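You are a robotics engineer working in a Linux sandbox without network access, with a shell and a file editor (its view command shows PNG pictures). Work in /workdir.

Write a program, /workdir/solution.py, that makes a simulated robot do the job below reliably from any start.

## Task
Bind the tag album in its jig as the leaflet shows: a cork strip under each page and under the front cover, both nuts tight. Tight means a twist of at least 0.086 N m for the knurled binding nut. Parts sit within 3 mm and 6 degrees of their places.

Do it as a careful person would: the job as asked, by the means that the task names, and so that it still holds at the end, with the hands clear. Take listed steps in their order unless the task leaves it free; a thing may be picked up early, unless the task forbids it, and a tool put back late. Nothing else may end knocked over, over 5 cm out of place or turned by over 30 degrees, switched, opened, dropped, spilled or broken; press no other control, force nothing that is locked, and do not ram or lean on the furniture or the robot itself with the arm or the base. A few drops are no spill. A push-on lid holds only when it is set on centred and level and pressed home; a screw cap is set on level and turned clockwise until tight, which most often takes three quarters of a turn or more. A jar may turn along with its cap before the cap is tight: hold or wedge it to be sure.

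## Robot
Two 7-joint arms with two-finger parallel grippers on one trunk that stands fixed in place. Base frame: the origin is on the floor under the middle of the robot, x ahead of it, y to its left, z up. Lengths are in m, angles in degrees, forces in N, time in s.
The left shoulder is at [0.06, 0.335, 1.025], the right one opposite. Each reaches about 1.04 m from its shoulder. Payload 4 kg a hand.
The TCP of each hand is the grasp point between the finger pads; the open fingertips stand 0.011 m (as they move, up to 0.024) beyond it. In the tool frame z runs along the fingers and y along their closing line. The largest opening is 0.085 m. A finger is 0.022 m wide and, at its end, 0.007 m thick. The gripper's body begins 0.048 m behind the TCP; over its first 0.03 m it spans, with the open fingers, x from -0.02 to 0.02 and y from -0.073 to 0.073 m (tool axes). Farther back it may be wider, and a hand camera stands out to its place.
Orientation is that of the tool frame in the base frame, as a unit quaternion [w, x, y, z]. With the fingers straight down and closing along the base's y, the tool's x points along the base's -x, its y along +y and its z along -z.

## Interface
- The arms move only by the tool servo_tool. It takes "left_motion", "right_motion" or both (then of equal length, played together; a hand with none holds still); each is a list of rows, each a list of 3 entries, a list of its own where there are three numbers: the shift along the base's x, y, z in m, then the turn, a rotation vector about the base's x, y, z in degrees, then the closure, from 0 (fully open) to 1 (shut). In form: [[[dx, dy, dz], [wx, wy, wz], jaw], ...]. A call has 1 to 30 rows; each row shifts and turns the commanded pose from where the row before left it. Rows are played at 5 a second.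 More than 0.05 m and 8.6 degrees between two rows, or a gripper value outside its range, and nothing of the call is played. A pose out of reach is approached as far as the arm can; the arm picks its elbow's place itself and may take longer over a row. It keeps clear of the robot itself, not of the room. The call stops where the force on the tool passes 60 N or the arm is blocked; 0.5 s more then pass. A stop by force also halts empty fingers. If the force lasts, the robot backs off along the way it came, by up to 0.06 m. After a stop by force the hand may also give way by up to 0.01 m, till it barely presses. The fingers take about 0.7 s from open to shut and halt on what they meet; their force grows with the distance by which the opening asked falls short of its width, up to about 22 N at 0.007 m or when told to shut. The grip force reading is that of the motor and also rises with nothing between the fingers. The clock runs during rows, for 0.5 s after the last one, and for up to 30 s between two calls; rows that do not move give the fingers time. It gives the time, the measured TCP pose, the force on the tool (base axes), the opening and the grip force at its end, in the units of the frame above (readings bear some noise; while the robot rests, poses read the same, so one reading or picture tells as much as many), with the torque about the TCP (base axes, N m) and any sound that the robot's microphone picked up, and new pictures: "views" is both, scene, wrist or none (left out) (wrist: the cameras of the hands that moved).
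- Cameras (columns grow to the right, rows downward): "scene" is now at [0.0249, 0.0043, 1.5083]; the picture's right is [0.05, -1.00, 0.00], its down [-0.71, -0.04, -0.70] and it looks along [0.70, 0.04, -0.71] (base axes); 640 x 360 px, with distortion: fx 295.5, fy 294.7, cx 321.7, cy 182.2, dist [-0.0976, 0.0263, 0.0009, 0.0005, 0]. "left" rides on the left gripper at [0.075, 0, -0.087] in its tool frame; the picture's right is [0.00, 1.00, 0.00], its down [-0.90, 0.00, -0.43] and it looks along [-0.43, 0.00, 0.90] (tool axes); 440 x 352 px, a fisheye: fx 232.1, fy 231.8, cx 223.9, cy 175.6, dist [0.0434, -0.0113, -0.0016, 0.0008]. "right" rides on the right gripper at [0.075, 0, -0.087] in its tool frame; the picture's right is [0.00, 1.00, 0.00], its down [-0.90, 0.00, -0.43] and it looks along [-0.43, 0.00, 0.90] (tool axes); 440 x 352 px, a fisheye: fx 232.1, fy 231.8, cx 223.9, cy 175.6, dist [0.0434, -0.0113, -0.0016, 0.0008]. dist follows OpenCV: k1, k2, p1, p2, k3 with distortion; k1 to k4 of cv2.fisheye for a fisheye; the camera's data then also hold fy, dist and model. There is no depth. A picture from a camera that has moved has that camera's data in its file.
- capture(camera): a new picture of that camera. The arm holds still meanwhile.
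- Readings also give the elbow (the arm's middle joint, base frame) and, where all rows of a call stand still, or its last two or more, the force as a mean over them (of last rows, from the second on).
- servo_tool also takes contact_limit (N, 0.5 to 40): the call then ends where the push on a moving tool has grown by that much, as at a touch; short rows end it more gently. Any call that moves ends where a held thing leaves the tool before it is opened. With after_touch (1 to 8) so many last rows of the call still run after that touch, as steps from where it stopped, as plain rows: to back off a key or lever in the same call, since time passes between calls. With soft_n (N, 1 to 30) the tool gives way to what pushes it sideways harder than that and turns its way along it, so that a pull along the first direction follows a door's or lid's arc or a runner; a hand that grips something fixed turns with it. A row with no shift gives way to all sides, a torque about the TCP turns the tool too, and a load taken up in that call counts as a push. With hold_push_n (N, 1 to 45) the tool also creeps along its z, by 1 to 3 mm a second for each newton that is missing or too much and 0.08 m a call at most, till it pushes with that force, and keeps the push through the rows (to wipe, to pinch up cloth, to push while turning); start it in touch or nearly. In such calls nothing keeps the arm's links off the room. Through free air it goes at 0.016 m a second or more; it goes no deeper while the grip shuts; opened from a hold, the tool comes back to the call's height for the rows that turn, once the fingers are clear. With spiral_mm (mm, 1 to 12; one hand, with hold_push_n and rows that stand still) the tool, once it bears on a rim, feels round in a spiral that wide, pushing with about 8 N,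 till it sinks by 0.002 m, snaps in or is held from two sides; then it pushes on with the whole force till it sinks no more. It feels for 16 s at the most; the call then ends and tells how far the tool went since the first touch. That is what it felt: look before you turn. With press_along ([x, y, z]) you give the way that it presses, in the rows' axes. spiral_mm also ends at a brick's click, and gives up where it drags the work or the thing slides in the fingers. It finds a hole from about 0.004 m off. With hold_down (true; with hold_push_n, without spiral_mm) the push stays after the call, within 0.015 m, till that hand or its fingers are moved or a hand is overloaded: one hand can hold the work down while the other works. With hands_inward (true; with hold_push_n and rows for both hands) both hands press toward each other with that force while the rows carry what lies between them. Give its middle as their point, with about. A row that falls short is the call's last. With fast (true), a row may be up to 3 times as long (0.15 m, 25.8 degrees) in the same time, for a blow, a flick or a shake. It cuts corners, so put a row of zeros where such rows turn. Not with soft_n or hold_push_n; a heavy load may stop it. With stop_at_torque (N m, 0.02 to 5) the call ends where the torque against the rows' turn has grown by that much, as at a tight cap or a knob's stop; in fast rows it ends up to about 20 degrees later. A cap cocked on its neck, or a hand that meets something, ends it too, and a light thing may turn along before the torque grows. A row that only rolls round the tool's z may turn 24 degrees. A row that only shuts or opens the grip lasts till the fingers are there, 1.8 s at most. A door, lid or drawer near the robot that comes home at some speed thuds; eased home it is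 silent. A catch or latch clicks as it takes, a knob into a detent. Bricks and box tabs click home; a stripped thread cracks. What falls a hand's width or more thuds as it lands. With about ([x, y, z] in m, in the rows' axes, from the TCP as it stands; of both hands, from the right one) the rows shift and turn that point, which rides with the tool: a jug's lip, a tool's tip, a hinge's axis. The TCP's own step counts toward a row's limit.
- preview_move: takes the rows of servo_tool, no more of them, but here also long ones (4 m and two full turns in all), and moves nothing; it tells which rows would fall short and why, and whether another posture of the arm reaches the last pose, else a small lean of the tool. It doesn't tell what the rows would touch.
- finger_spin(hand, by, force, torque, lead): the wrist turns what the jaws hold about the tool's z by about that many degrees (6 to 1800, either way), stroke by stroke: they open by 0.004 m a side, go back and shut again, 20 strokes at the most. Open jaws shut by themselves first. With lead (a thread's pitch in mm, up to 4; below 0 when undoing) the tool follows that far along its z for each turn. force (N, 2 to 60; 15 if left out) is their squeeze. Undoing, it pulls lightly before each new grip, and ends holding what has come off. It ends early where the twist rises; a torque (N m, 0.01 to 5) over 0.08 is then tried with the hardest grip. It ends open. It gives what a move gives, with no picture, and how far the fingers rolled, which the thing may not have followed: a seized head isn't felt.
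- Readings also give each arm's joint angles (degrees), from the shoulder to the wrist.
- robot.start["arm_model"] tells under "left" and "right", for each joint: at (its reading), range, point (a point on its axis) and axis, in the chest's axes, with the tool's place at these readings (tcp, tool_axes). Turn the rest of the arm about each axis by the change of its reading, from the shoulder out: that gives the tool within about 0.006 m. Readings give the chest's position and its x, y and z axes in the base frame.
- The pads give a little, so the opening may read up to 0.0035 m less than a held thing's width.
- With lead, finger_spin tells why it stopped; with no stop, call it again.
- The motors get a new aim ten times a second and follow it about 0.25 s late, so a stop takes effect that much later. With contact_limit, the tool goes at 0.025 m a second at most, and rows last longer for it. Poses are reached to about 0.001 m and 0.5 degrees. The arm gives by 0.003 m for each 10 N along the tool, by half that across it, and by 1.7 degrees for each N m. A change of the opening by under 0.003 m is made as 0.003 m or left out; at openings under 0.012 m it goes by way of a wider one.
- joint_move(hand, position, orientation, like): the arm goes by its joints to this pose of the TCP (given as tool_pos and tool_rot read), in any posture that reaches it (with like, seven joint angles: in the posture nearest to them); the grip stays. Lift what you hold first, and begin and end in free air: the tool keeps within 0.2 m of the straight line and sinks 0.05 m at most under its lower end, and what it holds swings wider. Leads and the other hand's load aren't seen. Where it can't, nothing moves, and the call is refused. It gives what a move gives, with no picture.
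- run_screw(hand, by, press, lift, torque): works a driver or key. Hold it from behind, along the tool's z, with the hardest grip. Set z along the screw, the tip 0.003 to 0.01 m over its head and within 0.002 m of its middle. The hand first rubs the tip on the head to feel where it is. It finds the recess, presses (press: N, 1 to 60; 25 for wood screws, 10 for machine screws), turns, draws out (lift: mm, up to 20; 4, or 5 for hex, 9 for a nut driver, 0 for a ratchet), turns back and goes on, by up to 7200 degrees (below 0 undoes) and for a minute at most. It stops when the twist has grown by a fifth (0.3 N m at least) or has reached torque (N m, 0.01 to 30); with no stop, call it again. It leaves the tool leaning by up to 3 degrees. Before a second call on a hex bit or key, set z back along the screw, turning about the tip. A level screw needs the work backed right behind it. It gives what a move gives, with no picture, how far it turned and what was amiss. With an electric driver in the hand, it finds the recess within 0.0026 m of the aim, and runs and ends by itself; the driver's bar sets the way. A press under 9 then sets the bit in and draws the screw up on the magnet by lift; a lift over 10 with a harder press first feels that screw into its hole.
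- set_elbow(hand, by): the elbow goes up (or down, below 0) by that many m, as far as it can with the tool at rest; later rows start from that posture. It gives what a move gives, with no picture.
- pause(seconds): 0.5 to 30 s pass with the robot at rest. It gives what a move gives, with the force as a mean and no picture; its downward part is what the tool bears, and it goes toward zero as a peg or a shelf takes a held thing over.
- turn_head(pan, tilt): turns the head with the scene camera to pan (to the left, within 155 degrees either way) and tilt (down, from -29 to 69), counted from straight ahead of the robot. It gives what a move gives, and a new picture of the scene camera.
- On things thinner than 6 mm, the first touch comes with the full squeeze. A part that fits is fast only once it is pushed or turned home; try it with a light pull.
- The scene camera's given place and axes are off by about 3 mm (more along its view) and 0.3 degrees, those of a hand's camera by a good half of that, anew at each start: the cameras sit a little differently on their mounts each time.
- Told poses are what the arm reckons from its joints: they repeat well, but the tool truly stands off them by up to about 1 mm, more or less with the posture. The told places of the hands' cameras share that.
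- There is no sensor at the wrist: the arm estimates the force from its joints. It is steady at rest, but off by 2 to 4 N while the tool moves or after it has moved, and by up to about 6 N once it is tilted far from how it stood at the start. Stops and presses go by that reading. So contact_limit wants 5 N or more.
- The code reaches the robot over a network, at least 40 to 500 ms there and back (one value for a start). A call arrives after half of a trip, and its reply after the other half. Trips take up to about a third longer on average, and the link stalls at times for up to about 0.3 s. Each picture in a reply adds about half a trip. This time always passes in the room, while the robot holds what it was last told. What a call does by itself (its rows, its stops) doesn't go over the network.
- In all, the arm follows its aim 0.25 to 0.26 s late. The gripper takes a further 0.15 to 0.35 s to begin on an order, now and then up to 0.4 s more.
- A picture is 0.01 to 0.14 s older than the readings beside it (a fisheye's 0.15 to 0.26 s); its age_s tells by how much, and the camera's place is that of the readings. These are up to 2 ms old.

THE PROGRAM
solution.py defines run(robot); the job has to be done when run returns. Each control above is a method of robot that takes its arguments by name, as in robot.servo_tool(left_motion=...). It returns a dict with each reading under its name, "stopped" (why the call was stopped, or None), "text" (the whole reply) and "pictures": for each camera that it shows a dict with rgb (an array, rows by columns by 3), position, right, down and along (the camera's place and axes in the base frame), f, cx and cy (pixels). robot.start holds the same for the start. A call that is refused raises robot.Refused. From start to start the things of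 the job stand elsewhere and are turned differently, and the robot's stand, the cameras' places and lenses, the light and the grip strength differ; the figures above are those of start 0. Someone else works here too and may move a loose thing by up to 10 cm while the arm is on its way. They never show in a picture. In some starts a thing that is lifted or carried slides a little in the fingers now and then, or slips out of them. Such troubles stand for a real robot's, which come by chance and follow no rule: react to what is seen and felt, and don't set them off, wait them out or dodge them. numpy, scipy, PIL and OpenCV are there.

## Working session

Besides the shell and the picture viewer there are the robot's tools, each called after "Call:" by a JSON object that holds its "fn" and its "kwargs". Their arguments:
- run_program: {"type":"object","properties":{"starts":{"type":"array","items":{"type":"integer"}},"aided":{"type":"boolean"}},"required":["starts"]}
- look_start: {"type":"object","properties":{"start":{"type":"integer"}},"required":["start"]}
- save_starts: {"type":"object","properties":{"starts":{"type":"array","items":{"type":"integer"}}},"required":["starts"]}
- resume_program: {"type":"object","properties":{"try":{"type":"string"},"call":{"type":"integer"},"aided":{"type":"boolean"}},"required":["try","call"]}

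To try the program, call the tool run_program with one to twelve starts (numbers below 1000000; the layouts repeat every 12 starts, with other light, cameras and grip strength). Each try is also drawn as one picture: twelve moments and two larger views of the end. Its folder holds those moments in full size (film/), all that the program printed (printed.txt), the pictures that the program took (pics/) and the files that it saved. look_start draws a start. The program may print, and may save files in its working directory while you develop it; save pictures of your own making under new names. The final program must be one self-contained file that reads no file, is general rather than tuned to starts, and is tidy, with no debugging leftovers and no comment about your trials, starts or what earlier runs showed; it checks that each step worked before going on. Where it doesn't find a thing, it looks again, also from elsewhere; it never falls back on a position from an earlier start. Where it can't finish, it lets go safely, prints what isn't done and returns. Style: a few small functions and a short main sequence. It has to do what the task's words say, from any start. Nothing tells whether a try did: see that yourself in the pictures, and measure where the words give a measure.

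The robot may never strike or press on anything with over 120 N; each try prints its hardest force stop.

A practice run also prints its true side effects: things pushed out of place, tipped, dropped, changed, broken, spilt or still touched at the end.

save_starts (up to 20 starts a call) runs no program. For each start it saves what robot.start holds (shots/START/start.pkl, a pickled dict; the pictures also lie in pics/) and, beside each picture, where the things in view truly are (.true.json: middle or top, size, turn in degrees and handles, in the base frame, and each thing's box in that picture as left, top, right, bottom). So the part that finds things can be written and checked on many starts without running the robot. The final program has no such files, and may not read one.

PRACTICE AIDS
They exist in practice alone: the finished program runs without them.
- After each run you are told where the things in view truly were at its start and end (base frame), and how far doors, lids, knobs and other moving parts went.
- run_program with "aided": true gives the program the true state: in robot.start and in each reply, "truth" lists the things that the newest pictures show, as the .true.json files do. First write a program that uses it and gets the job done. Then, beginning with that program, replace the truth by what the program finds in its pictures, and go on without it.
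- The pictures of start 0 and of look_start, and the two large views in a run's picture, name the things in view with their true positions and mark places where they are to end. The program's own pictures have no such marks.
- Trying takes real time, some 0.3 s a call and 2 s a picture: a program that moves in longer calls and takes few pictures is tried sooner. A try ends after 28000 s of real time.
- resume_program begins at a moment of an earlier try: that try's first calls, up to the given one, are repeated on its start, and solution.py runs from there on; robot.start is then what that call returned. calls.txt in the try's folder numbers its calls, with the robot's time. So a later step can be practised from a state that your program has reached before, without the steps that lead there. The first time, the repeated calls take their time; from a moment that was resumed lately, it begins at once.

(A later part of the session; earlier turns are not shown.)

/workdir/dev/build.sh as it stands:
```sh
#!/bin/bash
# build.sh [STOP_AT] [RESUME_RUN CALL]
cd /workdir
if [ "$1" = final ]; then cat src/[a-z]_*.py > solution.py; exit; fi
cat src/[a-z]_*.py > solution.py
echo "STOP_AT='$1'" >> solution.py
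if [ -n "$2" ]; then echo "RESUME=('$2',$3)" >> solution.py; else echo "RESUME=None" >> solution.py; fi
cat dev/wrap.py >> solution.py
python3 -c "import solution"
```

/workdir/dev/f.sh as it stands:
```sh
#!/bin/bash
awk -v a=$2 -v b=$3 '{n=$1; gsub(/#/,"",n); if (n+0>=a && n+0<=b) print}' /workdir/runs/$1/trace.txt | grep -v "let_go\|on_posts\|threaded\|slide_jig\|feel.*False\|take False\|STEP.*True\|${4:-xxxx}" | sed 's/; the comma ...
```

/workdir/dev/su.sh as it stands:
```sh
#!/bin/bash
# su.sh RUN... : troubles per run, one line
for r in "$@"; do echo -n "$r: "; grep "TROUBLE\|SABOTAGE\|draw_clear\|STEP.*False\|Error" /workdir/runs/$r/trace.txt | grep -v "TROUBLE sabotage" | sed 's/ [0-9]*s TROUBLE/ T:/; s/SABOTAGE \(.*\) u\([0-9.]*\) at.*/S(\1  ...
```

```bash
cd /workdir; dev/su.sh 028_start{31,32,33,34,35,36,37,38,39,40,41,42}; for s in 31 33 39; do echo "== $s"; n=$(grep "did not get round" runs/028_start$s/trace.txt | head -1 | sed 's/#\([0-9]*\) .*/\1/'); dev/f.sh 028_start$s $((n-22)) $((n+45)) "work_down" 260; done
```

```text
028_start31: #83 DRAW #83 T: the fingers did not get round the nut #108 DRAW #454 DRAW 
028_start32: #412 T: the nut slipped out of the fingers #444 DRAW 
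028_start33: #65 DRAW #65 T: the fingers did not get round the nut #90 DRAW #117 DRAW 
028_start34: 
028_start35: 
028_start36: 
028_start37: 
028_start38: #172 T: the green slipped out of the fingers #348 T: a front is missing #417 DRAW #465 DRAW 
028_start39: #65 DRAW #65 T: the fingers did not get round the nut #90 DRAW #117 DRAW #305 T: the pink slipped out of the fingers #456 DRAW #504 DRAW 
028_start40: 
028_start41: 
028_start42: #170 T: the green slipped out of the fingers #219 T: the green slipped out of the fingers #268 T: the green slipped out of the fingers #524 DRAW #572 DRAW 
== 31
#67 set_down [620.0 -138.0 26.3 y-165.00 t0.00]
#72 look_again True nut [654.4 -52.1 0.0 y-0.00 t0.00]  q0.96
#72 inspect True left [150   0   0] blocked 0
#83 draw_clear tool [654.5 -51.9 22.7 y150.09 t0.16] F [-0.7, 1.6, 2.0]
#83 TROUBLE the fingers did not get round the nut
#99 survey jig [724.9 -40.4 0.0 y-90.04 t0.00] fro[696 214 8 y171 t0] gre[708 299 9 y171 t0] pin[684 130 8 y171 t0] cor[703 -204 6 y167 t0] cor[693 -247 7 y167 t0] cor[683 -291 7 y167 t0] nut[619 -137 0 y0 t0] nut[635 11 0 y0 t0]
#103 look_again True nut [634.9 11.2 0.0 y-0.00 t0.00]  q1.00
#107 feel left True off [0.52 0.01 -14.47 | 0.20 -0.05 -0.19] F [-0.6, 0.4, 0.7]
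#108 draw_clear tool [635.4 10.9 35.9 y150.20 t0.23] F [-1.1, 0.8, 2.8]
#108 inspect False left [150   0   0] blocked 0
#112 look_again True nut [634.9 11.0 0.0 y-0.00 t0.00]  q1.00
#112 inspect True left [150   0   0] blocked 0
#118 take True left [150   0   0] gap 0.0199
#125 set_down [602.0 92.0 24.7 y150.00 t0.00]
== 33
#49 tune_camera left top 0.8004 offset [-0.81  0.77  2.42] jig [675.5 11.4 0.0 y-89.78 t0.00] 
#49 choose_spot [642.6 -3.5 0.0 y-90.00 t0.00]
#54 look_again True nut [587.8 -21.9 0.0 y-0.00 t0.00]  q0.97
#54 inspect True right [210   0   0] blocked 0
#65 draw_clear tool [587.6 -22.1 22.8 y-150.09 t0.23] F [-0.2, -1.8, 3.3]
#65 TROUBLE the fingers did not get round the nut
#82 survey jig [675.5 11.4 0.0 y-89.78 t0.00] fro[619 254 9 y173 t0] gre[629 339 9 y173 t0] pin[610 170 9 y173 t1] cor[613 -194 8 y165 t0] cor[602 -238 8 y165 t0] cor[624 -150 7 y165 t0] nut[587 -87 0 y0 t0] nut[597 46 0 y0 t0]
#85 look_again True nut [584.6 -88.4 0.0 y-0.00 t0.00]  q1.00
#89 feel right True off [0.68 -0.23 -14.48 | 0.13 -0.06 0.07] F [-0.2, -1.1, 1.3]
#90 draw_clear tool [584.5 -87.9 35.8 y-150.09 t0.11] F [-0.8, -0.9, 4.0]
#90 inspect False right [210   0   0] blocked 0
#94 look_again True nut [585.0 -88.3 0.0 y-0.00 t0.00]  q1.00
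#94 inspect True right [210   0   0] blocked 0
#100 take True right [210   0   0] gap 0.0200
#107 set_down [558.0 -88.0 25.1 y-150.00 t0.00]
== 39
#49 tune_camera left top 0.8003 offset [-0.02  1.6   0.59] jig [774.0 9.6 0.0 y-90.28 t0.00] 
#49 choose_spot [662.4 -8.3 0.0 y-90.00 t0.00]
#54 look_again True nut [663.1 -37.6 0.0 y-0.00 t0.00]  q0.97
#54 inspect True right [210   0   0] blocked 0
#65 draw_clear tool [663.5 -38.1 22.6 y-149.98 t0.00] F [-1.0, 0.4, 5.4]
#65 TROUBLE the fingers did not get round the nut
#82 survey jig [774.0 9.6 0.0 y-90.28 t0.00] fro[732 252 8 y168 t0] gre[749 335 8 y168 t0] pin[716 170 8 y168 t1] cor[720 -129 6 y7 t0] cor[727 -175 6 y7 t0] cor[733 -219 8 y7 t0] nut[698 37 0 y0 t0] nut[662 63 0 y0 t0]
#85 look_again True nut [699.7 36.9 0.0 y-0.00 t0.00]  q1.00
#89 feel right True off [1.85 -0.30 -15.03 | -0.21 0.11 0.03] F [-0.6, -2.0, 0.5]
#90 draw_clear tool [699.9 37.4 36.6 y-150.07 t6.12] F [-0.8, -2.3, 2.4]
#90 inspect False right [210   6   0] blocked 0
#94 look_again True nut [700.1 37.0 0.0 y-0.00 t0.00]  q1.00
#94 inspect True right [210   6   0] blocked 0
#100 take True right [210   6   0] gap 0.0195
#107 set_down [653.6 -250.0 25.6 y180.00 t6.00]
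```

```bash
cd /workdir && cp -r src dev/src_v8 && dev/build.sh final && cp solution.py dev/final_v8.py; cat dev/sab.sh; ls dev | tr '\n' ' '; cat dev/sabotage_src.py 2>/dev/null; dev/f.sh 028_start38 170 200 "work_down\|feel" 330 | head; dev/f.sh 028_start38 346 366 "work_down\|feel" 330; dev/f.sh 028_start32 395 450 "work_down\|feel" 200
```

```text
#!/bin/bash
# sab.sh off | sab.sh P_NUT P_STRIP P_PAGE MAX FROM TIP SEED
cd /workdir
if [ "$1" = off ]; then rm -f dev/sabotage.py; exit; fi
(echo "SAB_P=dict(nut=$1, strip=$2, page=$3); SAB_MAX=$4; SAB_FROM=$5; SAB_TIP=$6; SAB_SEED=$7"; cat dev/sabotage_src.py) > dev/sabotage.py
armerr.py base.py build.sh calls.py cap.py clampfit.py clampfit2.py colstat.py cum.py ed.py explore1.py explore2.py explore3.py explore4.py explore5.py explore6.py explore7.py f.sh final_v7.py final_v8.py geo.py hooks.py layouts.py lg.py prof.py roundfit.py sab.sh sabotage_src.py scenario_nuts.py scenario_src.py sheet.py src_v1 src_v2 src_v3 src_v4 src_v5 src_v6 src_v7 src_v8 su.sh t1.py t10.py t11.py t11b.py t12.py t13.py t14.py t15.py t16.py t17.py t2.py t20.py t21.py t22.py t3.py t4.py t5.py t6.py t7.py t8.py t9.py tex.py thr.py tr.sh v0.py wrap.py x1.py zoomposts.py # practice only: let go of carried parts at random moments, to exercise the recovery
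_srng = None; _sab = dict(n=0, armed=False); _follow0 = Arm.follow
def _follow1(arm, path, **k):
    global _srng
    names = [sys._getframe(i).f_code.co_name for i in range(1, 6)]
    if names[0] != 'carry' or 'let_go' in names: return _follow0(arm, path, **k)
    if _srng is None: _srng = np.random.default_rng(int(abs(sum(_rec.start['left_tool_pos']) + 7 * _rec.start['right_tool_pos'][0]) * 1e4) + SAB_SEED)
    part, held = arm.load
    p = SAB_P['nut' if part.kind is NUT else 'strip' if part.kind is STRIP else 'page']
    if _sab['n'] >= SAB_MAX + (part.shape is GREEN) or _srng.random() > p: return _follow0(arm, path, **k)
    _sab['n'] += 1
    u = _srng.uniform(SAB_FROM, 0.12 if part.shape is GREEN and _sab['n'] == 1 else 1.0); n = max(1, int(round(u * len(path))))
    if part.kind is NUT and SAB_TIP and _srng.random() < 0.5:
        _follow0(arm, path[:n]); g = arm.aim
        arm.move(arm.within_reach(hand(level(g, max(g[2, 3], .045)), _srng.uniform(*SAB_TIP))))
    else:
        _follow0(arm, path[:n])
    T_('#%d SABOTAGE %s u%.2f at %s' % (len(_rec.log) - 1, part.shape.name, u, F_(arm.tool @ held)))
    arm.load = None; arm.grip(arm.gap + 0.006); arm.call('pause', seconds=1)
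    raise Trouble('sabotage')
Arm.follow = _follow1
_attempt0 = attempt
def attempt(bench, step, *a):
    _sab['n'] = 0
    return _attempt0(bench, step, *a, tries=12)
#170 take True left [0. 0. 0.] gap 0.0560
   #172 servo_tool: stopped in row 8 (left hand): the held thing left the tool
#172 TROUBLE the green page slipped out of the fingers
#188 survey jig [645.5 -5.4 0.0 y-90.50 t0.00] gre[695 306 12 y-169 t0] pin[683 209 8 y172 t1] cor[674 -176 7 y13 t0] cor[685 -220 7 y13 t0] nut[610 112 0 y0 t0] nut[610 -253 0 y0 t0]
#196 look_again True green page [694.3 306.2 13.1 y-169.73 t0.41]  q0.99
#196 inspect True left [0. 0. 0.] blocked 0
#348 TROUBLE a front cover is missing
#362 survey jig [646.0 -6.1 0.0 y-90.15 t0.00] fro[694 292 10 y172 t1] nut[610 112 0 y0 t0] nut[610 -253 0 y0 t0]
#402 nut_on_post False gap 0.0117
#406 look_again True nut [667.6 -125.9 0.0 y-0.00 t0.00]  q0.92
#406 inspect True right [195   0   0] blocked 0
#412 TROUBLE the nut slipped out of the fingers
#429 survey jig [662.7 -10.0 0.0 y-90.01 t0.00] nut[668 -125 0 y-36 t0]
#435 nut_on_post False gap 0.0120
#439 look_again True nut [668.1 -127.2 0.0 y-36.00 t0.00]  q0.93
#444 draw_clear tool [668.1 -126.9 35.8 y-155.76 t0.00] F [-0.3, 1.6, 3.8]
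#444 inspect False right [240   0   0] blocked 0
#448 look_again True nut [668.1 -127.1 0.0 y-36.00 t0.00]  q0.93
#448 inspect True right [240   0   0] blocked 0
```

```bash
cd /workdir && dev/sab.sh 0.45 0.5 0.5 1 0.1 None 3 && dev/build.sh ""
```

```text
(no output)
```

Call:
{"fn": "run_program", "kwargs": {"starts": [0,2,3,6,7,8,9,11], "aided": true}}

```text
start 0: the program ran to its end; ended at 1414 s after 618 calls; force stops 0; side effects: none; picture: runs/029_start0/film.png
truly, at the start (base frame, m): cork strip middle [0.734, -0.166, 0.812], turned -3.0 degrees; green page middle [0.715, 0.359, 0.814], turned 175.0 degrees; cork strip middle [0.731, -0.211, 0.812], turned -3.0 degrees; pink page middle [0.699, 0.19, 0.814], turned 175.0 degrees; cork strip middle [0.728, -0.256, 0.812], turned -3.0 degrees; brown front cover middle [0.707, 0.274, 0.811], turned 175.0 degrees; knurled binding nut middle [0.633, 0.112, 0.806], turned -16.0 degrees; knurled binding nut middle [0.64, 0.043, 0.806], turned -64.0 degrees; page rest middle [0.707, 0.274, 0.805], turned -95.0 degrees; blue back cover middle [0.725, 0.01, 0.835], turned -90.0 degrees; binding jig middle [0.725, 0.01, 0.811], turned -90.0 degrees
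truly, at the end (base frame, m): cork strip middle [0.743, 0.0, 0.823], turned 90.0 degrees; green page middle [0.723, 0.01, 0.829], turned -90.0 degrees; cork strip middle [0.743, 0.0, 0.831], turned 90.0 degrees; pink page middle [0.723, 0.01, 0.837], turned -90.0 degrees; cork strip middle [0.743, 0.001, 0.839], turned 90.0 degrees; brown front cover middle [0.723, 0.01, 0.843], turned -90.0 degrees; knurled binding nut middle [0.743, 0.04, 0.851], turned -135.0 degrees; knurled binding nut middle [0.744, -0.04, 0.851], turned -35.0 degrees; page rest middle [0.707, 0.275, 0.805], turned -95.0 degrees; strip rest middle [0.731, -0.211, 0.805], turned -93.0 degrees; blue back cover middle [0.724, 0.01, 0.835], turned -90.0 degrees; binding jig middle [0.723, 0.01, 0.811], turned -90.0 degrees; sheet of pink paper middle [0.47, -0.63, 0.76], its own corners [[0.366, -0.555, 0.76], [0.374, -0.715, 0.76], [0.574, -0.705, 0.76], [0.566, -0.545, 0.76]], 100% lying open; middle left small parts cabinet drawer middle [0.825, -0.605, 0.897], slid to 0.0 (shut 0.0, open 0.125); album leaflet middle [0.89, 0.047, 0.94], turned -90.0 degrees; top left small parts cabinet drawer middle [0.825, -0.605, 0.994], slid to 0.0 (shut 0.0, open 0.125)
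truly, parts that move: middle left small parts cabinet drawer slides from 0 (shut) to 125 (open) mm: 0 at the start, 0 to 0 on the way, 0 at the end; top left small parts cabinet drawer slides from 0 (shut) to 125 (open) mm: 0 at the start, 0 to 0 on the way, 0 at the end; bottom left small parts cabinet drawer slides from 0 (shut) to 125 (open) mm: 0 at the start, 0 to 0 on the way, 0 at the end; right low cupboard door turns from 0 (shut) to 108 (open) degrees: 0 at the start, 0 to 0 on the way, 0 at the end; left low cupboard door turns from 0 (shut) to 108 (open) degrees: 0 at the start, 0 to 0 on the way, 0 at the end
Trouble: sabotage.
Trouble: sabotage.
Trouble: sabotage.
The album is bound and both nuts are tight.

start 2: the program ran to its end; ended at 1735 s after 823 calls; force stops 0; side effects: none; picture: runs/029_start2/film.png
truly, at the start (base frame, m): cork strip middle [0.664, -0.132, 0.812], turned 13.0 degrees; green page middle [0.706, 0.376, 0.814], turned 172.0 degrees; cork strip middle [0.674, -0.176, 0.812], turned 13.0 degrees; pink page middle [0.682, 0.208, 0.814], turned 172.0 degrees; cork strip middle [0.685, -0.219, 0.812], turned 13.0 degrees; brown front cover middle [0.694, 0.292, 0.811], turned 172.0 degrees; knurled binding nut middle [0.636, -0.062, 0.806], turned -64.0 degrees; knurled binding nut middle [0.656, 0.031, 0.806], turned -81.0 degrees; strip rest middle [0.674, -0.176, 0.805], turned -77.0 degrees; blue back cover middle [0.725, 0.01, 0.835], turned -90.0 degrees; page rest middle [0.694, 0.292, 0.805], turned -98.0 degrees; sheet of pink paper middle [0.47, -0.63, 0.76], its own corners [[0.366, -0.555, 0.76], [0.374, -0.715, 0.76], [0.574, -0.705, 0.76], [0.566, -0.545, 0.76]], 100% lying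 open; binding jig middle [0.725, 0.01, 0.811], turned -90.0 degrees; top left small parts cabinet drawer middle [0.825, -0.605, 0.994], slid to 0.0 (shut 0.0, open 0.125)
truly, at the end (base frame, m): cork strip middle [0.747, 0.001, 0.823], turned 89.0 degrees; green page middle [0.728, 0.011, 0.829], turned -91.0 degrees; cork strip middle [0.747, 0.0, 0.831], turned 90.0 degrees; pink page middle [0.728, 0.01, 0.837], turned -90.0 degrees; cork strip middle [0.747, 0.001, 0.839], turned 90.0 degrees; brown front cover middle [0.728, 0.01, 0.843], turned -90.0 degrees; knurled binding nut middle [0.748, 0.041, 0.851], turned 5.0 degrees; knurled binding nut middle [0.747, -0.039, 0.851], turned -87.0 degrees; page rest middle [0.694, 0.292, 0.805], turned -98.0 degrees; strip rest middle [0.675, -0.176, 0.805], turned -76.0 degrees; blue back cover middle [0.727, 0.011, 0.835], turned -90.0 degrees; binding jig middle [0.727, 0.011, 0.811], turned -90.0 degrees; sheet of pink paper middle [0.47, -0.63, 0.76], its own corners [[0.366, -0.555, 0.76], [0.374, -0.715, 0.76], [0.574, -0.705, 0.76], [0.566, -0.545, 0.76]], 100% lying open; middle left small parts cabinet drawer middle [0.825, -0.605, 0.897], slid to 0.0 (shut 0.0, open 0.125); top left small parts cabinet drawer middle [0.825, -0.605, 0.994], slid to 0.0 (shut 0.0, open 0.125); album leaflet middle [0.874, 0.019, 0.94], turned -91.0 degrees
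truly, parts that move: top left small parts cabinet drawer slides from 0 (shut) to 125 (open) mm: 0 at the start, 0 to 0 on the way, 0 at the end; middle left small parts cabinet drawer slides from 0 (shut) to 125 (open) mm: 0 at the start, 0 to 0 on the way, 0 at the end; bottom left small parts cabinet drawer slides from 0 (shut) to 125 (open) mm: 0 at the start, 0 to 0 on the way, 0 at the end; right low cupboard door turns from 0 (shut) to 108 (open) degrees: 0 at the start, 0 to 0 on the way, 0 at the end; left low cupboard door turns from 0 (shut) to 108 (open) degrees: 0 at the start, 0 to 0 on the way, 0 at the end
Trouble: sabotage.
Trouble: sabotage.
Trouble: sabotage.
Trouble: sabotage.
Trouble: the fingers did not get round the cork strip.
Trouble: sabotage.
Trouble: sabotage.
Trouble: sabotage.
The album is bound and both nuts are tight.

start 3: the program ran to its end; ended at 1982 s after 950 calls; force stops 0; side effects: none; picture: runs/029_start3/film.png
truly, at the start (base frame, m): cork strip middle [0.723, -0.129, 0.812], turned 8.0 degrees; green page middle [0.75, 0.336, 0.814], turned 169.0 degrees; cork strip middle [0.729, -0.174, 0.812], turned 8.0 degrees; pink page middle [0.717, 0.169, 0.814], turned 169.0 degrees; cork strip middle [0.735, -0.218, 0.812], turned 8.0 degrees; brown front cover middle [0.734, 0.253, 0.811], turned 169.0 degrees; knurled binding nut middle [0.7, 0.037, 0.806], turned -109.0 degrees; knurled binding nut middle [0.664, -0.037, 0.806], turned -74.0 degrees
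truly, at the end (base frame, m): cork strip middle [0.793, 0.002, 0.823], turned 90.0 degrees; green page middle [0.773, 0.012, 0.829], turned -90.0 degrees; cork strip middle [0.793, 0.002, 0.831], turned 90.0 degrees; pink page middle [0.774, 0.013, 0.837], turned -91.0 degrees; brown front cover middle [0.773, 0.013, 0.843], turned -90.0 degrees; knurled binding nut middle [0.793, 0.042, 0.851], turned -145.0 degrees; knurled binding nut middle [0.794, -0.038, 0.851], turned -69.0 degrees; page rest middle [0.735, 0.251, 0.805], turned -101.0 degrees; strip rest middle [0.73, -0.175, 0.805], turned -82.0 degrees; sheet of pink paper middle [0.52, -0.63, 0.76], its own corners [[0.416, -0.555, 0.76], [0.424, -0.715, 0.76], [0.624, -0.705, 0.76], [0.616, -0.545, 0.76]], 100% lying open; blue back cover middle [0.773, 0.012, 0.835], turned -90.0 degrees; binding jig middle [0.773, 0.013, 0.811], turned -90.0 degrees; album leaflet middle [0.943, 0.088, 0.94], turned -90.0 degrees; middle left small parts cabinet drawer middle [0.875, -0.604, 0.897], slid to 0.0 (shut 0.0, open 0.125); top left small parts cabinet drawer middle [0.875, -0.604, 0.994], slid to 0.0 (shut 0.0, open 0.125)
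truly, parts that move: middle left small parts cabinet drawer slides from 0 (shut) to 125 (open) mm: 0 at the start, 0 to 0 on the way, 0 at the end; top left small parts cabinet drawer slides from 0 (shut) to 125 (open) mm: 0 at the start, 0 to 0 on the way, 0 at the end; right low cupboard door turns from 0 (shut) to 108 (open) degrees: 0 at the start, 0 to 0 on the way, 0 at the end; left low cupboard door turns from 0 (shut) to 108 (open) degrees: 0 at the start, 0 to 0 on the way, 0 at the end; bottom left small parts cabinet drawer slides from 0 (shut) to 125 (open) mm: 0 at the start, 0 to 0 on the way, 0 at the end
Trouble: sabotage.
Trouble: sabotage.
Trouble: sabotage.
Trouble: sabotage.
Trouble: the fingers did not get round the cork strip.
Trouble: sabotage.
Trouble: sabotage.
Trouble: sabotage.
Trouble: the nut did not turn: the grip shut on nothing.
The album is bound and both nuts are tight.

start 6: the program ran to its end; ended at 1496 s after 726 calls; force stops 0; side effects: none; picture: runs/029_start6/film.png
truly, at the start (base frame, m): cork strip middle [0.73, -0.16, 0.812], turned -13.0 degrees; green page middle [0.753, 0.354, 0.814], turned 167.0 degrees; cork strip middle [0.72, -0.203, 0.812], turned -13.0 degrees; pink page middle [0.714, 0.189, 0.814], turned 167.0 degrees; cork strip middle [0.71, -0.247, 0.812], turned -13.0 degrees; brown front cover middle [0.733, 0.272, 0.811], turned 167.0 degrees; knurled binding nut middle [0.684, 0.087, 0.806], turned -87.0 degrees; knurled binding nut middle [0.678, -0.089, 0.806], turned -102.0 degrees
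truly, at the end (base frame, m): cork strip middle [0.796, 0.0, 0.823], turned 89.0 degrees; green page middle [0.776, 0.01, 0.829], turned -91.0 degrees; cork strip middle [0.796, 0.0, 0.831], turned 89.0 degrees; pink page middle [0.776, 0.01, 0.837], turned -91.0 degrees; brown front cover middle [0.776, 0.01, 0.843], turned -91.0 degrees; knurled binding nut middle [0.795, -0.041, 0.851], turned -65.0 degrees; knurled binding nut middle [0.796, 0.039, 0.851], turned 156.0 degrees; page rest middle [0.733, 0.272, 0.805], turned -103.0 degrees; strip rest middle [0.72, -0.203, 0.805], turned -103.0 degrees; sheet of pink paper middle [0.52, -0.63, 0.76], its own corners [[0.416, -0.555, 0.76], [0.424, -0.715, 0.76], [0.624, -0.705, 0.76], [0.616, -0.545, 0.76]], 100% lying open; blue back cover middle [0.776, 0.01, 0.835], turned -91.0 degrees; binding jig middle [0.775, 0.01, 0.811], turned -91.0 degrees; middle left small parts cabinet drawer middle [0.875, -0.605, 0.897], slid to 0.0 (shut 0.0, open 0.125); top left small parts cabinet drawer middle [0.875, -0.605, 0.994], slid to 0.0 (shut 0.0, open 0.125); album leaflet middle [0.921, 0.021, 0.94], turned -93.0 degrees
truly, parts that move: middle left small parts cabinet drawer slides from 0 (shut) to 125 (open) mm: 0 at the start, 0 to 0 on the way, 0 at the end; top left small parts cabinet drawer slides from 0 (shut) to 125 (open) mm: 0 at the start, 0 to 0 on the way, 0 at the end; right low cupboard door turns from 0 (shut) to 108 (open) degrees: 0 at the start, 0 to 0 on the way, 0 at the end; left low cupboard door turns from 0 (shut) to 108 (open) degrees: 0 at the start, 0 to 0 on the way, 0 at the end
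Trouble: sabotage.
Trouble: sabotage.
Trouble: sabotage.
The album is bound and both nuts are tight.

start 7: the program ran to its end; ended at 2212 s after 1121 calls; force stops 0; side effects: none; picture: runs/029_start7/film.png
truly, at the start (base frame, m): cork strip middle [0.702, -0.204, 0.812], turned -13.0 degrees; green page middle [0.708, 0.299, 0.814], turned 172.0 degrees; cork strip middle [0.692, -0.247, 0.812], turned -13.0 degrees; pink page middle [0.684, 0.131, 0.814], turned 172.0 degrees; cork strip middle [0.683, -0.291, 0.812], turned -13.0 degrees; brown front cover middle [0.696, 0.215, 0.811], turned 172.0 degrees; knurled binding nut middle [0.628, -0.118, 0.806], turned 145.0 degrees; knurled binding nut middle [0.654, -0.052, 0.806], turned -79.0 degrees; strip rest middle [0.692, -0.247, 0.805], turned -103.0 degrees
truly, at the end (base frame, m): cork strip middle [0.743, -0.05, 0.823], turned 90.0 degrees; green page middle [0.723, -0.04, 0.829], turned -89.0 degrees; cork strip middle [0.743, -0.05, 0.831], turned 90.0 degrees; pink page middle [0.723, -0.04, 0.837], turned -90.0 degrees; cork strip middle [0.743, -0.05, 0.839], turned 90.0 degrees; brown front cover middle [0.723, -0.04, 0.843], turned -90.0 degrees; knurled binding nut middle [0.743, -0.01, 0.851], turned 57.0 degrees; knurled binding nut middle [0.744, -0.09, 0.851], turned 88.0 degrees; strip rest middle [0.692, -0.247, 0.805], turned -103.0 degrees; page rest middle [0.693, 0.228, 0.805], turned -98.0 degrees; blue back cover middle [0.723, -0.04, 0.835], turned -89.0 degrees; binding jig middle [0.723, -0.04, 0.811], turned -90.0 degrees; album leaflet middle [0.884, -0.021, 0.94], turned -91.0 degrees; sheet of pink paper middle [0.47, -0.68, 0.76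], its own corners [[0.366, -0.605, 0.76], [0.374, -0.765, 0.76], [0.574, -0.755, 0.76], [0.566, -0.595, 0.76]], 100% lying open; middle left small parts cabinet drawer middle [0.825, -0.655, 0.897], slid to 0.0 (shut 0.0, open 0.125); top left small parts cabinet drawer middle [0.825, -0.655, 0.994], slid to 0.0 (shut 0.0, open 0.125)
truly, parts that move: middle left small parts cabinet drawer slides from 0 (shut) to 125 (open) mm: 0 at the start, 0 to 0 on the way, 0 at the end; top left small parts cabinet drawer slides from 0 (shut) to 125 (open) mm: 0 at the start, 0 to 0 on the way, 0 at the end; right low cupboard door turns from 0 (shut) to 108 (open) degrees: 0 at the start, 0 to 0 on the way, 0 at the end; left low cupboard door turns from 0 (shut) to 108 (open) degrees: 0 at the start, 0 to 0 on the way, 0 at the end; bottom left small parts cabinet drawer slides from 0 (shut) to 125 (open) mm: 0 at the start, 0 to 0 on the way, 0 at the end
Trouble: sabotage.
Trouble: the fingers did not get round the nut.
Trouble: sabotage.
Trouble: sabotage.
Trouble: sabotage.
Trouble: the fingers did not get round the pink page.
Trouble: the fingers did not get round the pink page.
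Trouble: the fingers did not get round the pink page.
Trouble: the fingers did not get round the pink page.
Trouble: the fingers did not get round the nut.
Trouble: sabotage.
The album is bound and both nuts are tight.

start 8: the program ran to its end; ended at 1553 s after 778 calls; force stops 0; side effects: none; picture: runs/029_start8/film.png
truly, at the start (base frame, m): cork strip middle [0.715, -0.172, 0.812], turned 38.0 degrees; green page middle [0.741, 0.318, 0.814], turned -180.0 degrees; cork strip middle [0.742, -0.207, 0.812], turned 38.0 degrees; pink page middle [0.742, 0.148, 0.814], turned -180.0 degrees; cork strip middle [0.77, -0.243, 0.812], turned 38.0 degrees; brown front cover middle [0.742, 0.233, 0.811], turned -180.0 degrees; knurled binding nut middle [0.664, -0.001, 0.806], turned 61.0 degrees; knurled binding nut middle [0.667, -0.053, 0.806], turned -16.0 degrees; blue back cover middle [0.775, 0.01, 0.835], turned -90.0 degrees; page rest middle [0.742, 0.233, 0.805], turned -90.0 degrees; binding jig middle [0.775, 0.01, 0.811], turned -90.0 degrees
truly, at the end (base frame, m): cork strip middle [0.796, -0.002, 0.823], turned 91.0 degrees; green page middle [0.776, 0.007, 0.829], turned -89.0 degrees; cork strip middle [0.795, -0.002, 0.831], turned 91.0 degrees; pink page middle [0.775, 0.008, 0.837], turned -89.0 degrees; brown front cover middle [0.776, 0.008, 0.843], turned -89.0 degrees; knurled binding nut middle [0.795, 0.038, 0.851], turned -87.0 degrees; knurled binding nut middle [0.797, -0.042, 0.851], turned 18.0 degrees; page rest middle [0.742, 0.233, 0.805], turned -90.0 degrees; strip rest middle [0.742, -0.207, 0.805], turned -52.0 degrees; sheet of pink paper middle [0.52, -0.63, 0.76], its own corners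 [[0.416, -0.555, 0.76], [0.424, -0.715, 0.76], [0.624, -0.705, 0.76], [0.616, -0.545, 0.76]], 100% lying open; blue back cover middle [0.776, 0.008, 0.835], turned -89.0 degrees; binding jig middle [0.775, 0.008, 0.811], turned -89.0 degrees; middle left small parts cabinet drawer middle [0.875, -0.605, 0.897], slid to 0.0 (shut 0.0, open 0.125); top left small parts cabinet drawer middle [0.875, -0.605, 0.994], slid to 0.0 (shut 0.0, open 0.125)
truly, parts that move: middle left small parts cabinet drawer slides from 0 (shut) to 125 (open) mm: 0 at the start, 0 to 0 on the way, 0 at the end; top left small parts cabinet drawer slides from 0 (shut) to 125 (open) mm: 0 at the start, 0 to 0 on the way, 0 at the end; right low cupboard door turns from 0 (shut) to 108 (open) degrees: 0 at the start, 0 to 0 on the way, 0 at the end; left low cupboard door turns from 0 (shut) to 108 (open) degrees: 0 at the start, 0 to 0 on the way, 0 at the end; bottom left small parts cabinet drawer slides from 0 (shut) to 125 (open) mm: 0 at the start, 0 to 0 on the way, 0 at the end
Trouble: sabotage.
Trouble: sabotage.
Trouble: sabotage.
Trouble: sabotage.
Trouble: sabotage.
Trouble: sabotage.
The album is bound and both nuts are tight.

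start 9: the program ran to its end; ended at 1561 s after 764 calls; force stops 0; side effects: none; picture: runs/029_start9/film.png
truly, at the start (base frame, m): cork strip middle [0.625, -0.15, 0.812], turned -14.0 degrees; green page middle [0.628, 0.338, 0.814], turned 174.0 degrees; cork strip middle [0.614, -0.194, 0.812], turned -14.0 degrees; pink page middle [0.609, 0.169, 0.814], turned 174.0 degrees; cork strip middle [0.603, -0.237, 0.812], turned -14.0 degrees; brown front cover middle [0.619, 0.253, 0.811], turned 174.0 degrees; knurled binding nut middle [0.596, 0.045, 0.806], turned 40.0 degrees; knurled binding nut middle [0.588, -0.022, 0.806], turned 123.0 degrees; strip rest middle [0.614, -0.194, 0.805], turned -104.0 degrees; blue back cover middle [0.675, 0.01, 0.835], turned -90.0 degrees; binding jig middle [0.675, 0.01, 0.811], turned -90.0 degrees; page rest middle [0.619, 0.253, 0.805], turned -96.0 degrees; album leaflet middle [0.826, -0.004, 0.94], turned -94.0 degrees
truly, at the end (base frame, m): cork strip middle [0.696, 0.0, 0.823], turned 90.0 degrees; green page middle [0.677, 0.01, 0.829], turned -90.0 degrees; cork strip middle [0.696, 0.0, 0.831], turned 90.0 degrees; pink page middle [0.676, 0.01, 0.837], turned -91.0 degrees; cork strip middle [0.696, 0.0, 0.839], turned 90.0 degrees; brown front cover middle [0.676, 0.01, 0.843], turned -90.0 degrees; knurled binding nut middle [0.696, -0.04, 0.851], turned 83.0 degrees; knurled binding nut middle [0.697, 0.04, 0.851], turned 7.0 degrees; page rest middle [0.619, 0.253, 0.805], turned -96.0 degrees; strip rest middle [0.614, -0.194, 0.805], turned -104.0 degrees; blue back cover middle [0.676, 0.01, 0.835], turned -90.0 degrees; binding jig middle [0.676, 0.01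, 0.811], turned -90.0 degrees; middle left small parts cabinet drawer middle [0.775, -0.604, 0.897], slid to 0.0 (shut 0.0, open 0.125); top left small parts cabinet drawer middle [0.775, -0.604, 0.994], slid to 0.0 (shut 0.0, open 0.125); album leaflet middle [0.826, -0.004, 0.94], turned -94.0 degrees; bottom left small parts cabinet drawer middle [0.775, -0.604, 0.8], slid to 0.0 (shut 0.0, open 0.125)
truly, parts that move: top left small parts cabinet drawer slides from 0 (shut) to 125 (open) mm: 0 at the start, 0 to 0 on the way, 0 at the end; middle left small parts cabinet drawer slides from 0 (shut) to 125 (open) mm: 0 at the start, 0 to 0 on the way, 0 at the end; bottom left small parts cabinet drawer slides from 0 (shut) to 125 (open) mm: 0 at the start, 0 to 0 on the way, 0 at the end; right low cupboard door turns from 0 (shut) to 108 (open) degrees: 0 at the start, 0 to 0 on the way, 0 at the end
Trouble: the fingers did not get round the nut.
Trouble: sabotage.
Trouble: sabotage.
Trouble: the pink page slipped out of the fingers.
Trouble: the front cover slipped out of the fingers.
Trouble: sabotage.
The album is bound and both nuts are tight.

start 11: the program ran to its end; ended at 1959 s after 908 calls; force stops 0; side effects: none; picture: runs/029_start11/film.png
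truly, at the start (base frame, m): cork strip middle [0.659, -0.192, 0.812], turned 5.0 degrees; green page middle [0.67, 0.277, 0.814], turned -175.0 degrees; cork strip middle [0.662, -0.237, 0.812], turned 5.0 degrees; pink page middle [0.685, 0.108, 0.814], turned -175.0 degrees; cork strip middle [0.666, -0.282, 0.812], turned 5.0 degrees; brown front cover middle [0.678, 0.192, 0.811], turned -175.0 degrees; knurled binding nut middle [0.637, -0.108, 0.806], turned -90.0 degrees; knurled binding nut middle [0.635, -0.023, 0.806], turned 31.0 degrees; strip rest middle [0.662, -0.237, 0.805], turned -85.0 degrees; blue back cover middle [0.725, -0.04, 0.835], turned -90.0 degrees; binding jig middle [0.725, -0.04, 0.811], turned -90.0 degrees; page rest middle [0.678, 0.192, 0.805], turned -85.0 degrees
truly, at the end (base frame, m): cork strip middle [0.744, -0.047, 0.823], turned 91.0 degrees; green page middle [0.724, -0.037, 0.829], turned -90.0 degrees; cork strip middle [0.744, -0.047, 0.831], turned 90.0 degrees; pink page middle [0.724, -0.037, 0.837], turned -90.0 degrees; cork strip middle [0.744, -0.047, 0.839], turned 91.0 degrees; brown front cover middle [0.724, -0.037, 0.843], turned -89.0 degrees; knurled binding nut middle [0.745, -0.087, 0.851], turned 22.0 degrees; knurled binding nut middle [0.744, -0.007, 0.851], turned -78.0 degrees; strip rest middle [0.662, -0.237, 0.805], turned -85.0 degrees; page rest middle [0.68, 0.19, 0.805], turned -85.0 degrees; blue back cover middle [0.724, -0.037, 0.835], turned -89.0 degrees; binding jig middle [0.724, -0.036, 0.811], turned -90.0 degrees; album leaflet middle [0.874, -0.063, 0.94], turned -94.0 degrees; sheet of pink paper middle [0.47, -0.68, 0.76], its own corners [[0.366, -0.605, 0.76],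 [0.374, -0.765, 0.76], [0.574, -0.755, 0.76], [0.566, -0.595, 0.76]], 100% lying open; middle left small parts cabinet drawer middle [0.825, -0.655, 0.897], slid to 0.0 (shut 0.0, open 0.125); top left small parts cabinet drawer middle [0.825, -0.655, 0.994], slid to 0.0 (shut 0.0, open 0.125)
truly, parts that move: middle left small parts cabinet drawer slides from 0 (shut) to 125 (open) mm: 0 at the start, 0 to 0 on the way, 0 at the end; top left small parts cabinet drawer slides from 0 (shut) to 125 (open) mm: 0 at the start, 0 to 0 on the way, 0 at the end; right low cupboard door turns from 0 (shut) to 108 (open) degrees: 0 at the start, 0 to 0 on the way, 0 at the end; left low cupboard door turns from 0 (shut) to 108 (open) degrees: 0 at the start, 0 to 0 on the way, 0 at the end; bottom left small parts cabinet drawer slides from 0 (shut) to 125 (open) mm: 0 at the start, 0 to 0 on the way, 0 at the end
Trouble: the nut is not where it was.
Trouble: sabotage.
Trouble: the pink page is not where it was.
Trouble: the pink page is not where it was.
Trouble: sabotage.
Trouble: the fingers did not get round the cork strip.
Trouble: the fingers did not get round the cork strip.
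Trouble: the fingers did not get round the cork strip.
Trouble: sabotage.
Trouble: sabotage.
The album is bound and both nuts are tight.
```

```bash
cd /workdir; dev/su.sh 029_start{2,3,7,11}; n=$(grep "did not turn" runs/029_start3/trace.txt | head -1 | sed 's/#\([0-9]*\) .*/\1/'); dev/f.sh 029_start3 $((n-85)) $((n+75)) "work_down" 200
```

```text
029_start2: #131 S(st 0.21) #228 S(green 0.12) #262 S(green 0.90) #332 S(st 0.49) #367 DRAW #367 T: the fingers did not get round the st #475 S(pink 0.96) #583 S(st 0.98) #665 DRAW #677 S(nut 0.90) #704 DRAW #756 DRAW 
029_start3: #133 S(st 0.41) #161 DRAW #239 S(green 0.11) #273 S(green 0.55) #365 S(st 0.92) #404 DRAW #404 T: the fingers did not get round the st #539 S(st 0.33) #611 S(front 0.34) #680 DRAW #692 S(nut 0.94) #719 DRAW #737 T: the nut did not turn: the grip shut on nothing #791 DRAW #818 DRAW #883 DRAW 
029_start7: #155 S(green 0.11) #187 DRAW #203 DRAW #203 T: the fingers did not get round the nut #232 DRAW #270 S(green 0.74) #321 DRAW #379 S(st 0.61) #424 DRAW #481 S(pink 0.68) #522 DRAW #522 T: the fingers did not get round the pink #561 DRAW #561 T: the fingers did not get round the pink #601 DRAW #601 T: the fingers did not get round the pink #643 DRAW #643 T: the fingers did not get round the pink #694 DRAW #710 DRAW #710 T: the fingers did not get round the nut #739 DRAW #890 DRAW #902 S(nut 0.61) #963 DRAW #1028 DRAW #1054 DRAW 
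029_start11: #54 T: the nut is not where it was #77 DRAW #104 DRAW #280 S(pink 0.62) #308 T: the pink is not where it was #328 T: the pink is not where it was #430 S(st 0.95) #465 DRAW #465 T: the fingers did not get round the st #467 T: the right hand did not arrive: it fell short #504 DRAW #504 T: the fingers did not get round the st #533 DRAW #553 DRAW #553 T: the fingers did not get round the st #669 S(front 0.19) #742 DRAW #790 DRAW #802 S(nut 0.76) #830 DRAW 
#652 see_held q0.95 [661.3 -5.9 48.0 y-90.68 t0.29] hand [-0.14 0.05 17.99 | -0.43 -0.94 0.27] true 661 -6 47 y-91 t1
#655 see_held q0.91 [660.8 -6.0 41.1 y-90.64 t0.20] hand [-0.16 -0.04 17.85 | -0.50 -0.77 0.31] true 661 -6 41 y-91 t1
#660 press_down 
#671 nut_on_post False gap 0.0120
#675 look_again True nut [658.4 111.6 0.0 y-0.00 t0.00] true 658 112 0 y-109 t0 q0.98
#679 feel left True off [-0.81 -0.03 -14.16 | -0.10 0.01 -0.03] F [0.4, -0.4, 1.8]
#680 draw_clear tool [659.2 111.9 35.6 y165.07 t0.16] F [0.2, 0.9, 4.5]
#680 inspect False left [165   0   0] blocked 0
#684 look_again True nut [658.4 111.8 0.0 y-0.00 t0.00] true 658 111 0 y-109 t0 q0.98
#684 inspect True left [165   0   0] blocked 0
#690 take True left [165   0   0] gap 0.0200
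#692 SABOTAGE nut u0.94 at [679.1 32.2 68.0 y-68.11 t0.00]
#694 TROUBLE sabotage
#707 survey jig [661.1 -6.0 0.0 y-90.77 t0.00] nut[657 -249 0 y-41 t0] nut[680 34 44 y0 t0]
#711 nut_on_post False gap 0.0852
#715 look_again True nut [679.5 33.6 44.0 y-0.00 t0.00] true 680 34 43 y-175 t19 q0.96
#718 feel left True off [0.59 -0.55 -62.53 | 0.31 0.10 -0.00] F [-0.1, 0.5, 0.5]
#719 draw_clear tool [679.9 33.2 83.8 y120.00 t0.51] F [0.7, 1.3, 2.9]
#719 inspect False left [120   0   0] blocked 0
#723 look_again True nut [679.2 33.3 44.0 y-0.00 t0.00] true 679 34 43 y-175 t19 q0.96
#723 inspect True left [135   0   0] blocked 0
#729 take True left [135   0   0] gap 0.0192
#734 nut_offset -0.60
#736 start_nut q0.91 tool [682.1 25.0 71.6 y89.35 t0.11] post [681.5 23.5 0.0 y-90.88 t0.00]
   #737 finger_spin: fingers rolled: 100.0 / stopped: the grip shut on nothing
#737 TROUBLE the nut did not turn: the grip shut on nothing
#753 survey jig [661.1 -6.2 0.0 y-90.88 t0.00] nut[763 46 0 y0 t0] nut[657 -250 0 y-36 t0]
#760 nut_on_post False gap 0.0120
#764 look_again False upturned nut [762.8 46.4 0.0 y-0.00 t0.00] true 763 46 0 y143 t180 q0.97
#764 inspect False left [165   9   0] blocked 0
#769 look_again True upturned nut [762.1 44.6 0.0 y-0.00 t0.00] true 763 46 0 y143 t180 q0.97
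#769 inspect True right [345 -20   0] blocked 0
#775 take True right [345 -20   0] gap 0.0196
#782 set_down [654.4 -170.3 22.5 y-100.00 t62.00]
#782 roll_nut lyi[658 -149 0 y-100 t0]
#786 look_again True lying nut [662.2 -152.9 0.0 y-102.00 t0.00] true 661 -153 -4 y-11 t90 q0.97
#790 feel right True off [0.95 -0.05 -20.47 | -0.01 -0.01 -0.11] F [-0.4, -2.7, 2.1]
#791 draw_clear tool [662.7 -152.9 42.0 y170.13 t0.23] F [0.2, -3.1, 3.3]
#791 inspect False right [  0 -20   0] blocked 0
#791 roll_nut lyi[662 -152 0 y-102 t0]
#795 look_again True lying nut [663.8 -152.7 0.0 y-102.00 t0.00] true 662 -153 -4 y-11 t90 q0.97
#795 inspect True right [  0 -20   0] blocked 0
#801 take True right [  0 -20   0] gap 0.0192
#808 set_down [655.0 -167.1 22.0 y-100.00 t62.00]
#808 roll_nut nut[658 -149 0 y-100 t0]
```

```bash
cd /workdir && dev/f.sh 029_start7 478 712 "work_down" 210
```

```text
#479 take True left [0. 0. 0.] gap 0.0559
#481 SABOTAGE pink page u0.68 at [658.5 31.4 67.7 y-120.67 t0.11]
#483 TROUBLE sabotage
#497 survey jig [646.5 -11.9 0.0 y-90.06 t0.00] fro[697 217 8 y171 t0] pin[640 78 9 y-176 t1] cor[683 -291 7 y167 t0] nut[625 -117 0 y0 t0] nut[606 270 0 y0 t0]
#505 look_again False pink page [639.8 74.5 15.3 y-176.19 t30.03] true 640 76 0 y-175 t30 q0.94
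#505 inspect False left [0.   0.   0.04] blocked 0
#510 look_again True pink page [640.9 74.2 15.5 y-176.47 t30.24] true 640 76 0 y-175 t30 q0.95
#510 inspect True right [ 0.   15.    0.02] blocked 0
#521 feel right True off [0.49 -1.13 -12.40 | -0.21 0.17 -0.05] F [-1.0, 0.3, 1.6]
#522 draw_clear tool [629.7 107.2 32.1 y-176.54 t2.10] F [0.4, -2.9, 5.8]
#522 TROUBLE the fingers did not get round the pink page
#538 survey jig [646.5 -11.9 0.0 y-90.06 t0.00] fro[693 230 7 y171 t0] pin[638 80 0 y-172 t1] cor[683 -291 7 y167 t0] nut[607 269 0 y0 t0] nut[626 -118 0 y0 t0]
#545 look_again False pink page [637.0 80.7 13.6 y-173.78 t26.18] true 637 82 0 y-173 t26 q0.96
#545 inspect False left [0.   0.   0.04] blocked 0
#549 look_again True pink page [637.0 80.6 12.8 y-173.51 t25.62] true 637 82 0 y-173 t26 q0.95
#549 inspect True left [ 0.   24.    0.04] blocked 0
#560 feel left True off [-0.05 0.25 -14.75 | -0.12 0.21 -0.05] F [0.1, 2.0, 2.0]
#561 draw_clear tool [611.8 102.7 30.7 y-173.46 t0.26] F [3.7, -0.6, 1.8]
#561 TROUBLE the fingers did not get round the pink page
#577 survey jig [646.5 -11.9 0.0 y-90.06 t0.00] fro[693 231 8 y172 t1] pin[636 80 6 y-177 t1] cor[683 -291 7 y167 t0] nut[625 -118 0 y0 t0] nut[606 270 0 y0 t0]
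#585 look_again False pink page [637.8 77.9 13.7 y-174.72 t27.22] true 638 80 0 y-174 t28 q0.94
#585 inspect False left [ 0.    0.   -0.04] blocked 14
#589 look_again True pink page [637.5 78.1 13.3 y-174.44 t27.75] true 638 80 0 y-174 t28 q0.94
#589 inspect True left [ 0. 30.  0.] blocked 4
   #593 servo_tool: stopped in row 1 (left hand): the held thing left the tool
#600 feel left True off [0.58 -0.18 -15.74 | 0.09 0.11 -0.05] F [1.1, -0.3, 3.3]
#601 draw_clear tool [612.8 102.0 29.9 y-174.15 t0.16] F [2.8, -1.2, 0.3]
#601 TROUBLE the fingers did not get round the pink page
#616 survey jig [646.5 -11.9 0.0 y-90.06 t0.00] fro[694 230 7 y172 t0] pin[635 75 1 y-168 t3] cor[683 -291 7 y167 t0] nut[606 269 0 y0 t0] nut[626 -118 0 y0 t0]
#623 look_again False pink page [634.7 76.3 14.2 y-167.79 t27.83] true 635 78 1 y-168 t28 q0.94
#623 inspect False left [0.   0.   0.04] blocked 1
#627 look_again True pink page [634.7 76.7 14.3 y-168.23 t28.10] true 635 78 1 y-168 t28 q0.95
#627 inspect False left [ 0.   21.    0.04] blocked 2
#631 look_again True pink page [634.7 76.2 14.1 y-167.84 t27.78] true 635 78 1 y-168 t28 q0.95
#631 inspect True left [ 0.   24.    0.04] blocked 3
#642 feel left True off [0.30 -0.05 -18.17 | 0.09 0.01 -0.13] F [0.8, -0.5, 3.1]
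#643 draw_clear tool [604.8 91.0 33.8 y-167.71 t0.00] F [2.1, 0.2, 2.1]
#643 TROUBLE the fingers did not get round the pink page
#659 survey jig [646.5 -11.9 0.0 y-90.06 t0.00] fro[693 230 8 y171 t0] pin[635 77 8 y-156 t2] cor[683 -291 7 y167 t0] nut[625 -118 0 y0 t0] nut[606 270 0 y0 t0]
#667 look_again False pink page [633.6 77.6 15.4 y-157.39 t26.21] true 634 79 4 y-158 t26 q0.95
#667 inspect False left [ 0.    0.   -0.04] blocked 10
#671 look_again True pink page [633.4 77.6 15.1 y-157.36 t25.97] true 634 79 4 y-158 t26 q0.96
#671 inspect True left [ 0.   12.    0.03] blocked 5
#677 take True left [ 0.   12.    0.03] gap 0.0559
#684 set_down [649.9 136.2 31.1 y171.63 t12.00]
#689 look_again True nut [626.7 -118.9 0.0 y-0.00 t0.00] true 626 -119 0 y148 t0 q0.96
#693 feel right True off [0.19 -0.06 -14.26 | -0.09 -0.12 0.02] F [-1.7, -1.0, 1.1]
#694 draw_clear tool [627.1 -118.7 35.6 y-165.07 t0.11] F [-1.9, -1.5, 3.2]
#694 inspect False right [195   0   0] blocked 0
#698 look_again True nut [627.5 -118.8 0.0 y-0.00 t0.00] true 626 -119 0 y148 t0 q0.96
#698 inspect True right [195   0   0] blocked 0
#701 feel right True off [0.06 -0.29 -7.61 | 0.20 0.26 0.07] F [-1.1, -1.0, 0.5]
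   #702 servo_tool: stopped in row 1 (right hand): the held thing left the tool
#709 feel right True off [-0.25 -0.00 -14.37 | 0.07 0.22 -0.00] F [-0.6, -0.9, 3.4]
#710 draw_clear tool [627.4 -118.9 35.9 y-165.07 t0.26] F [-0.8, -1.1, 4.1]
#710 TROUBLE the fingers did not get round the nut
```

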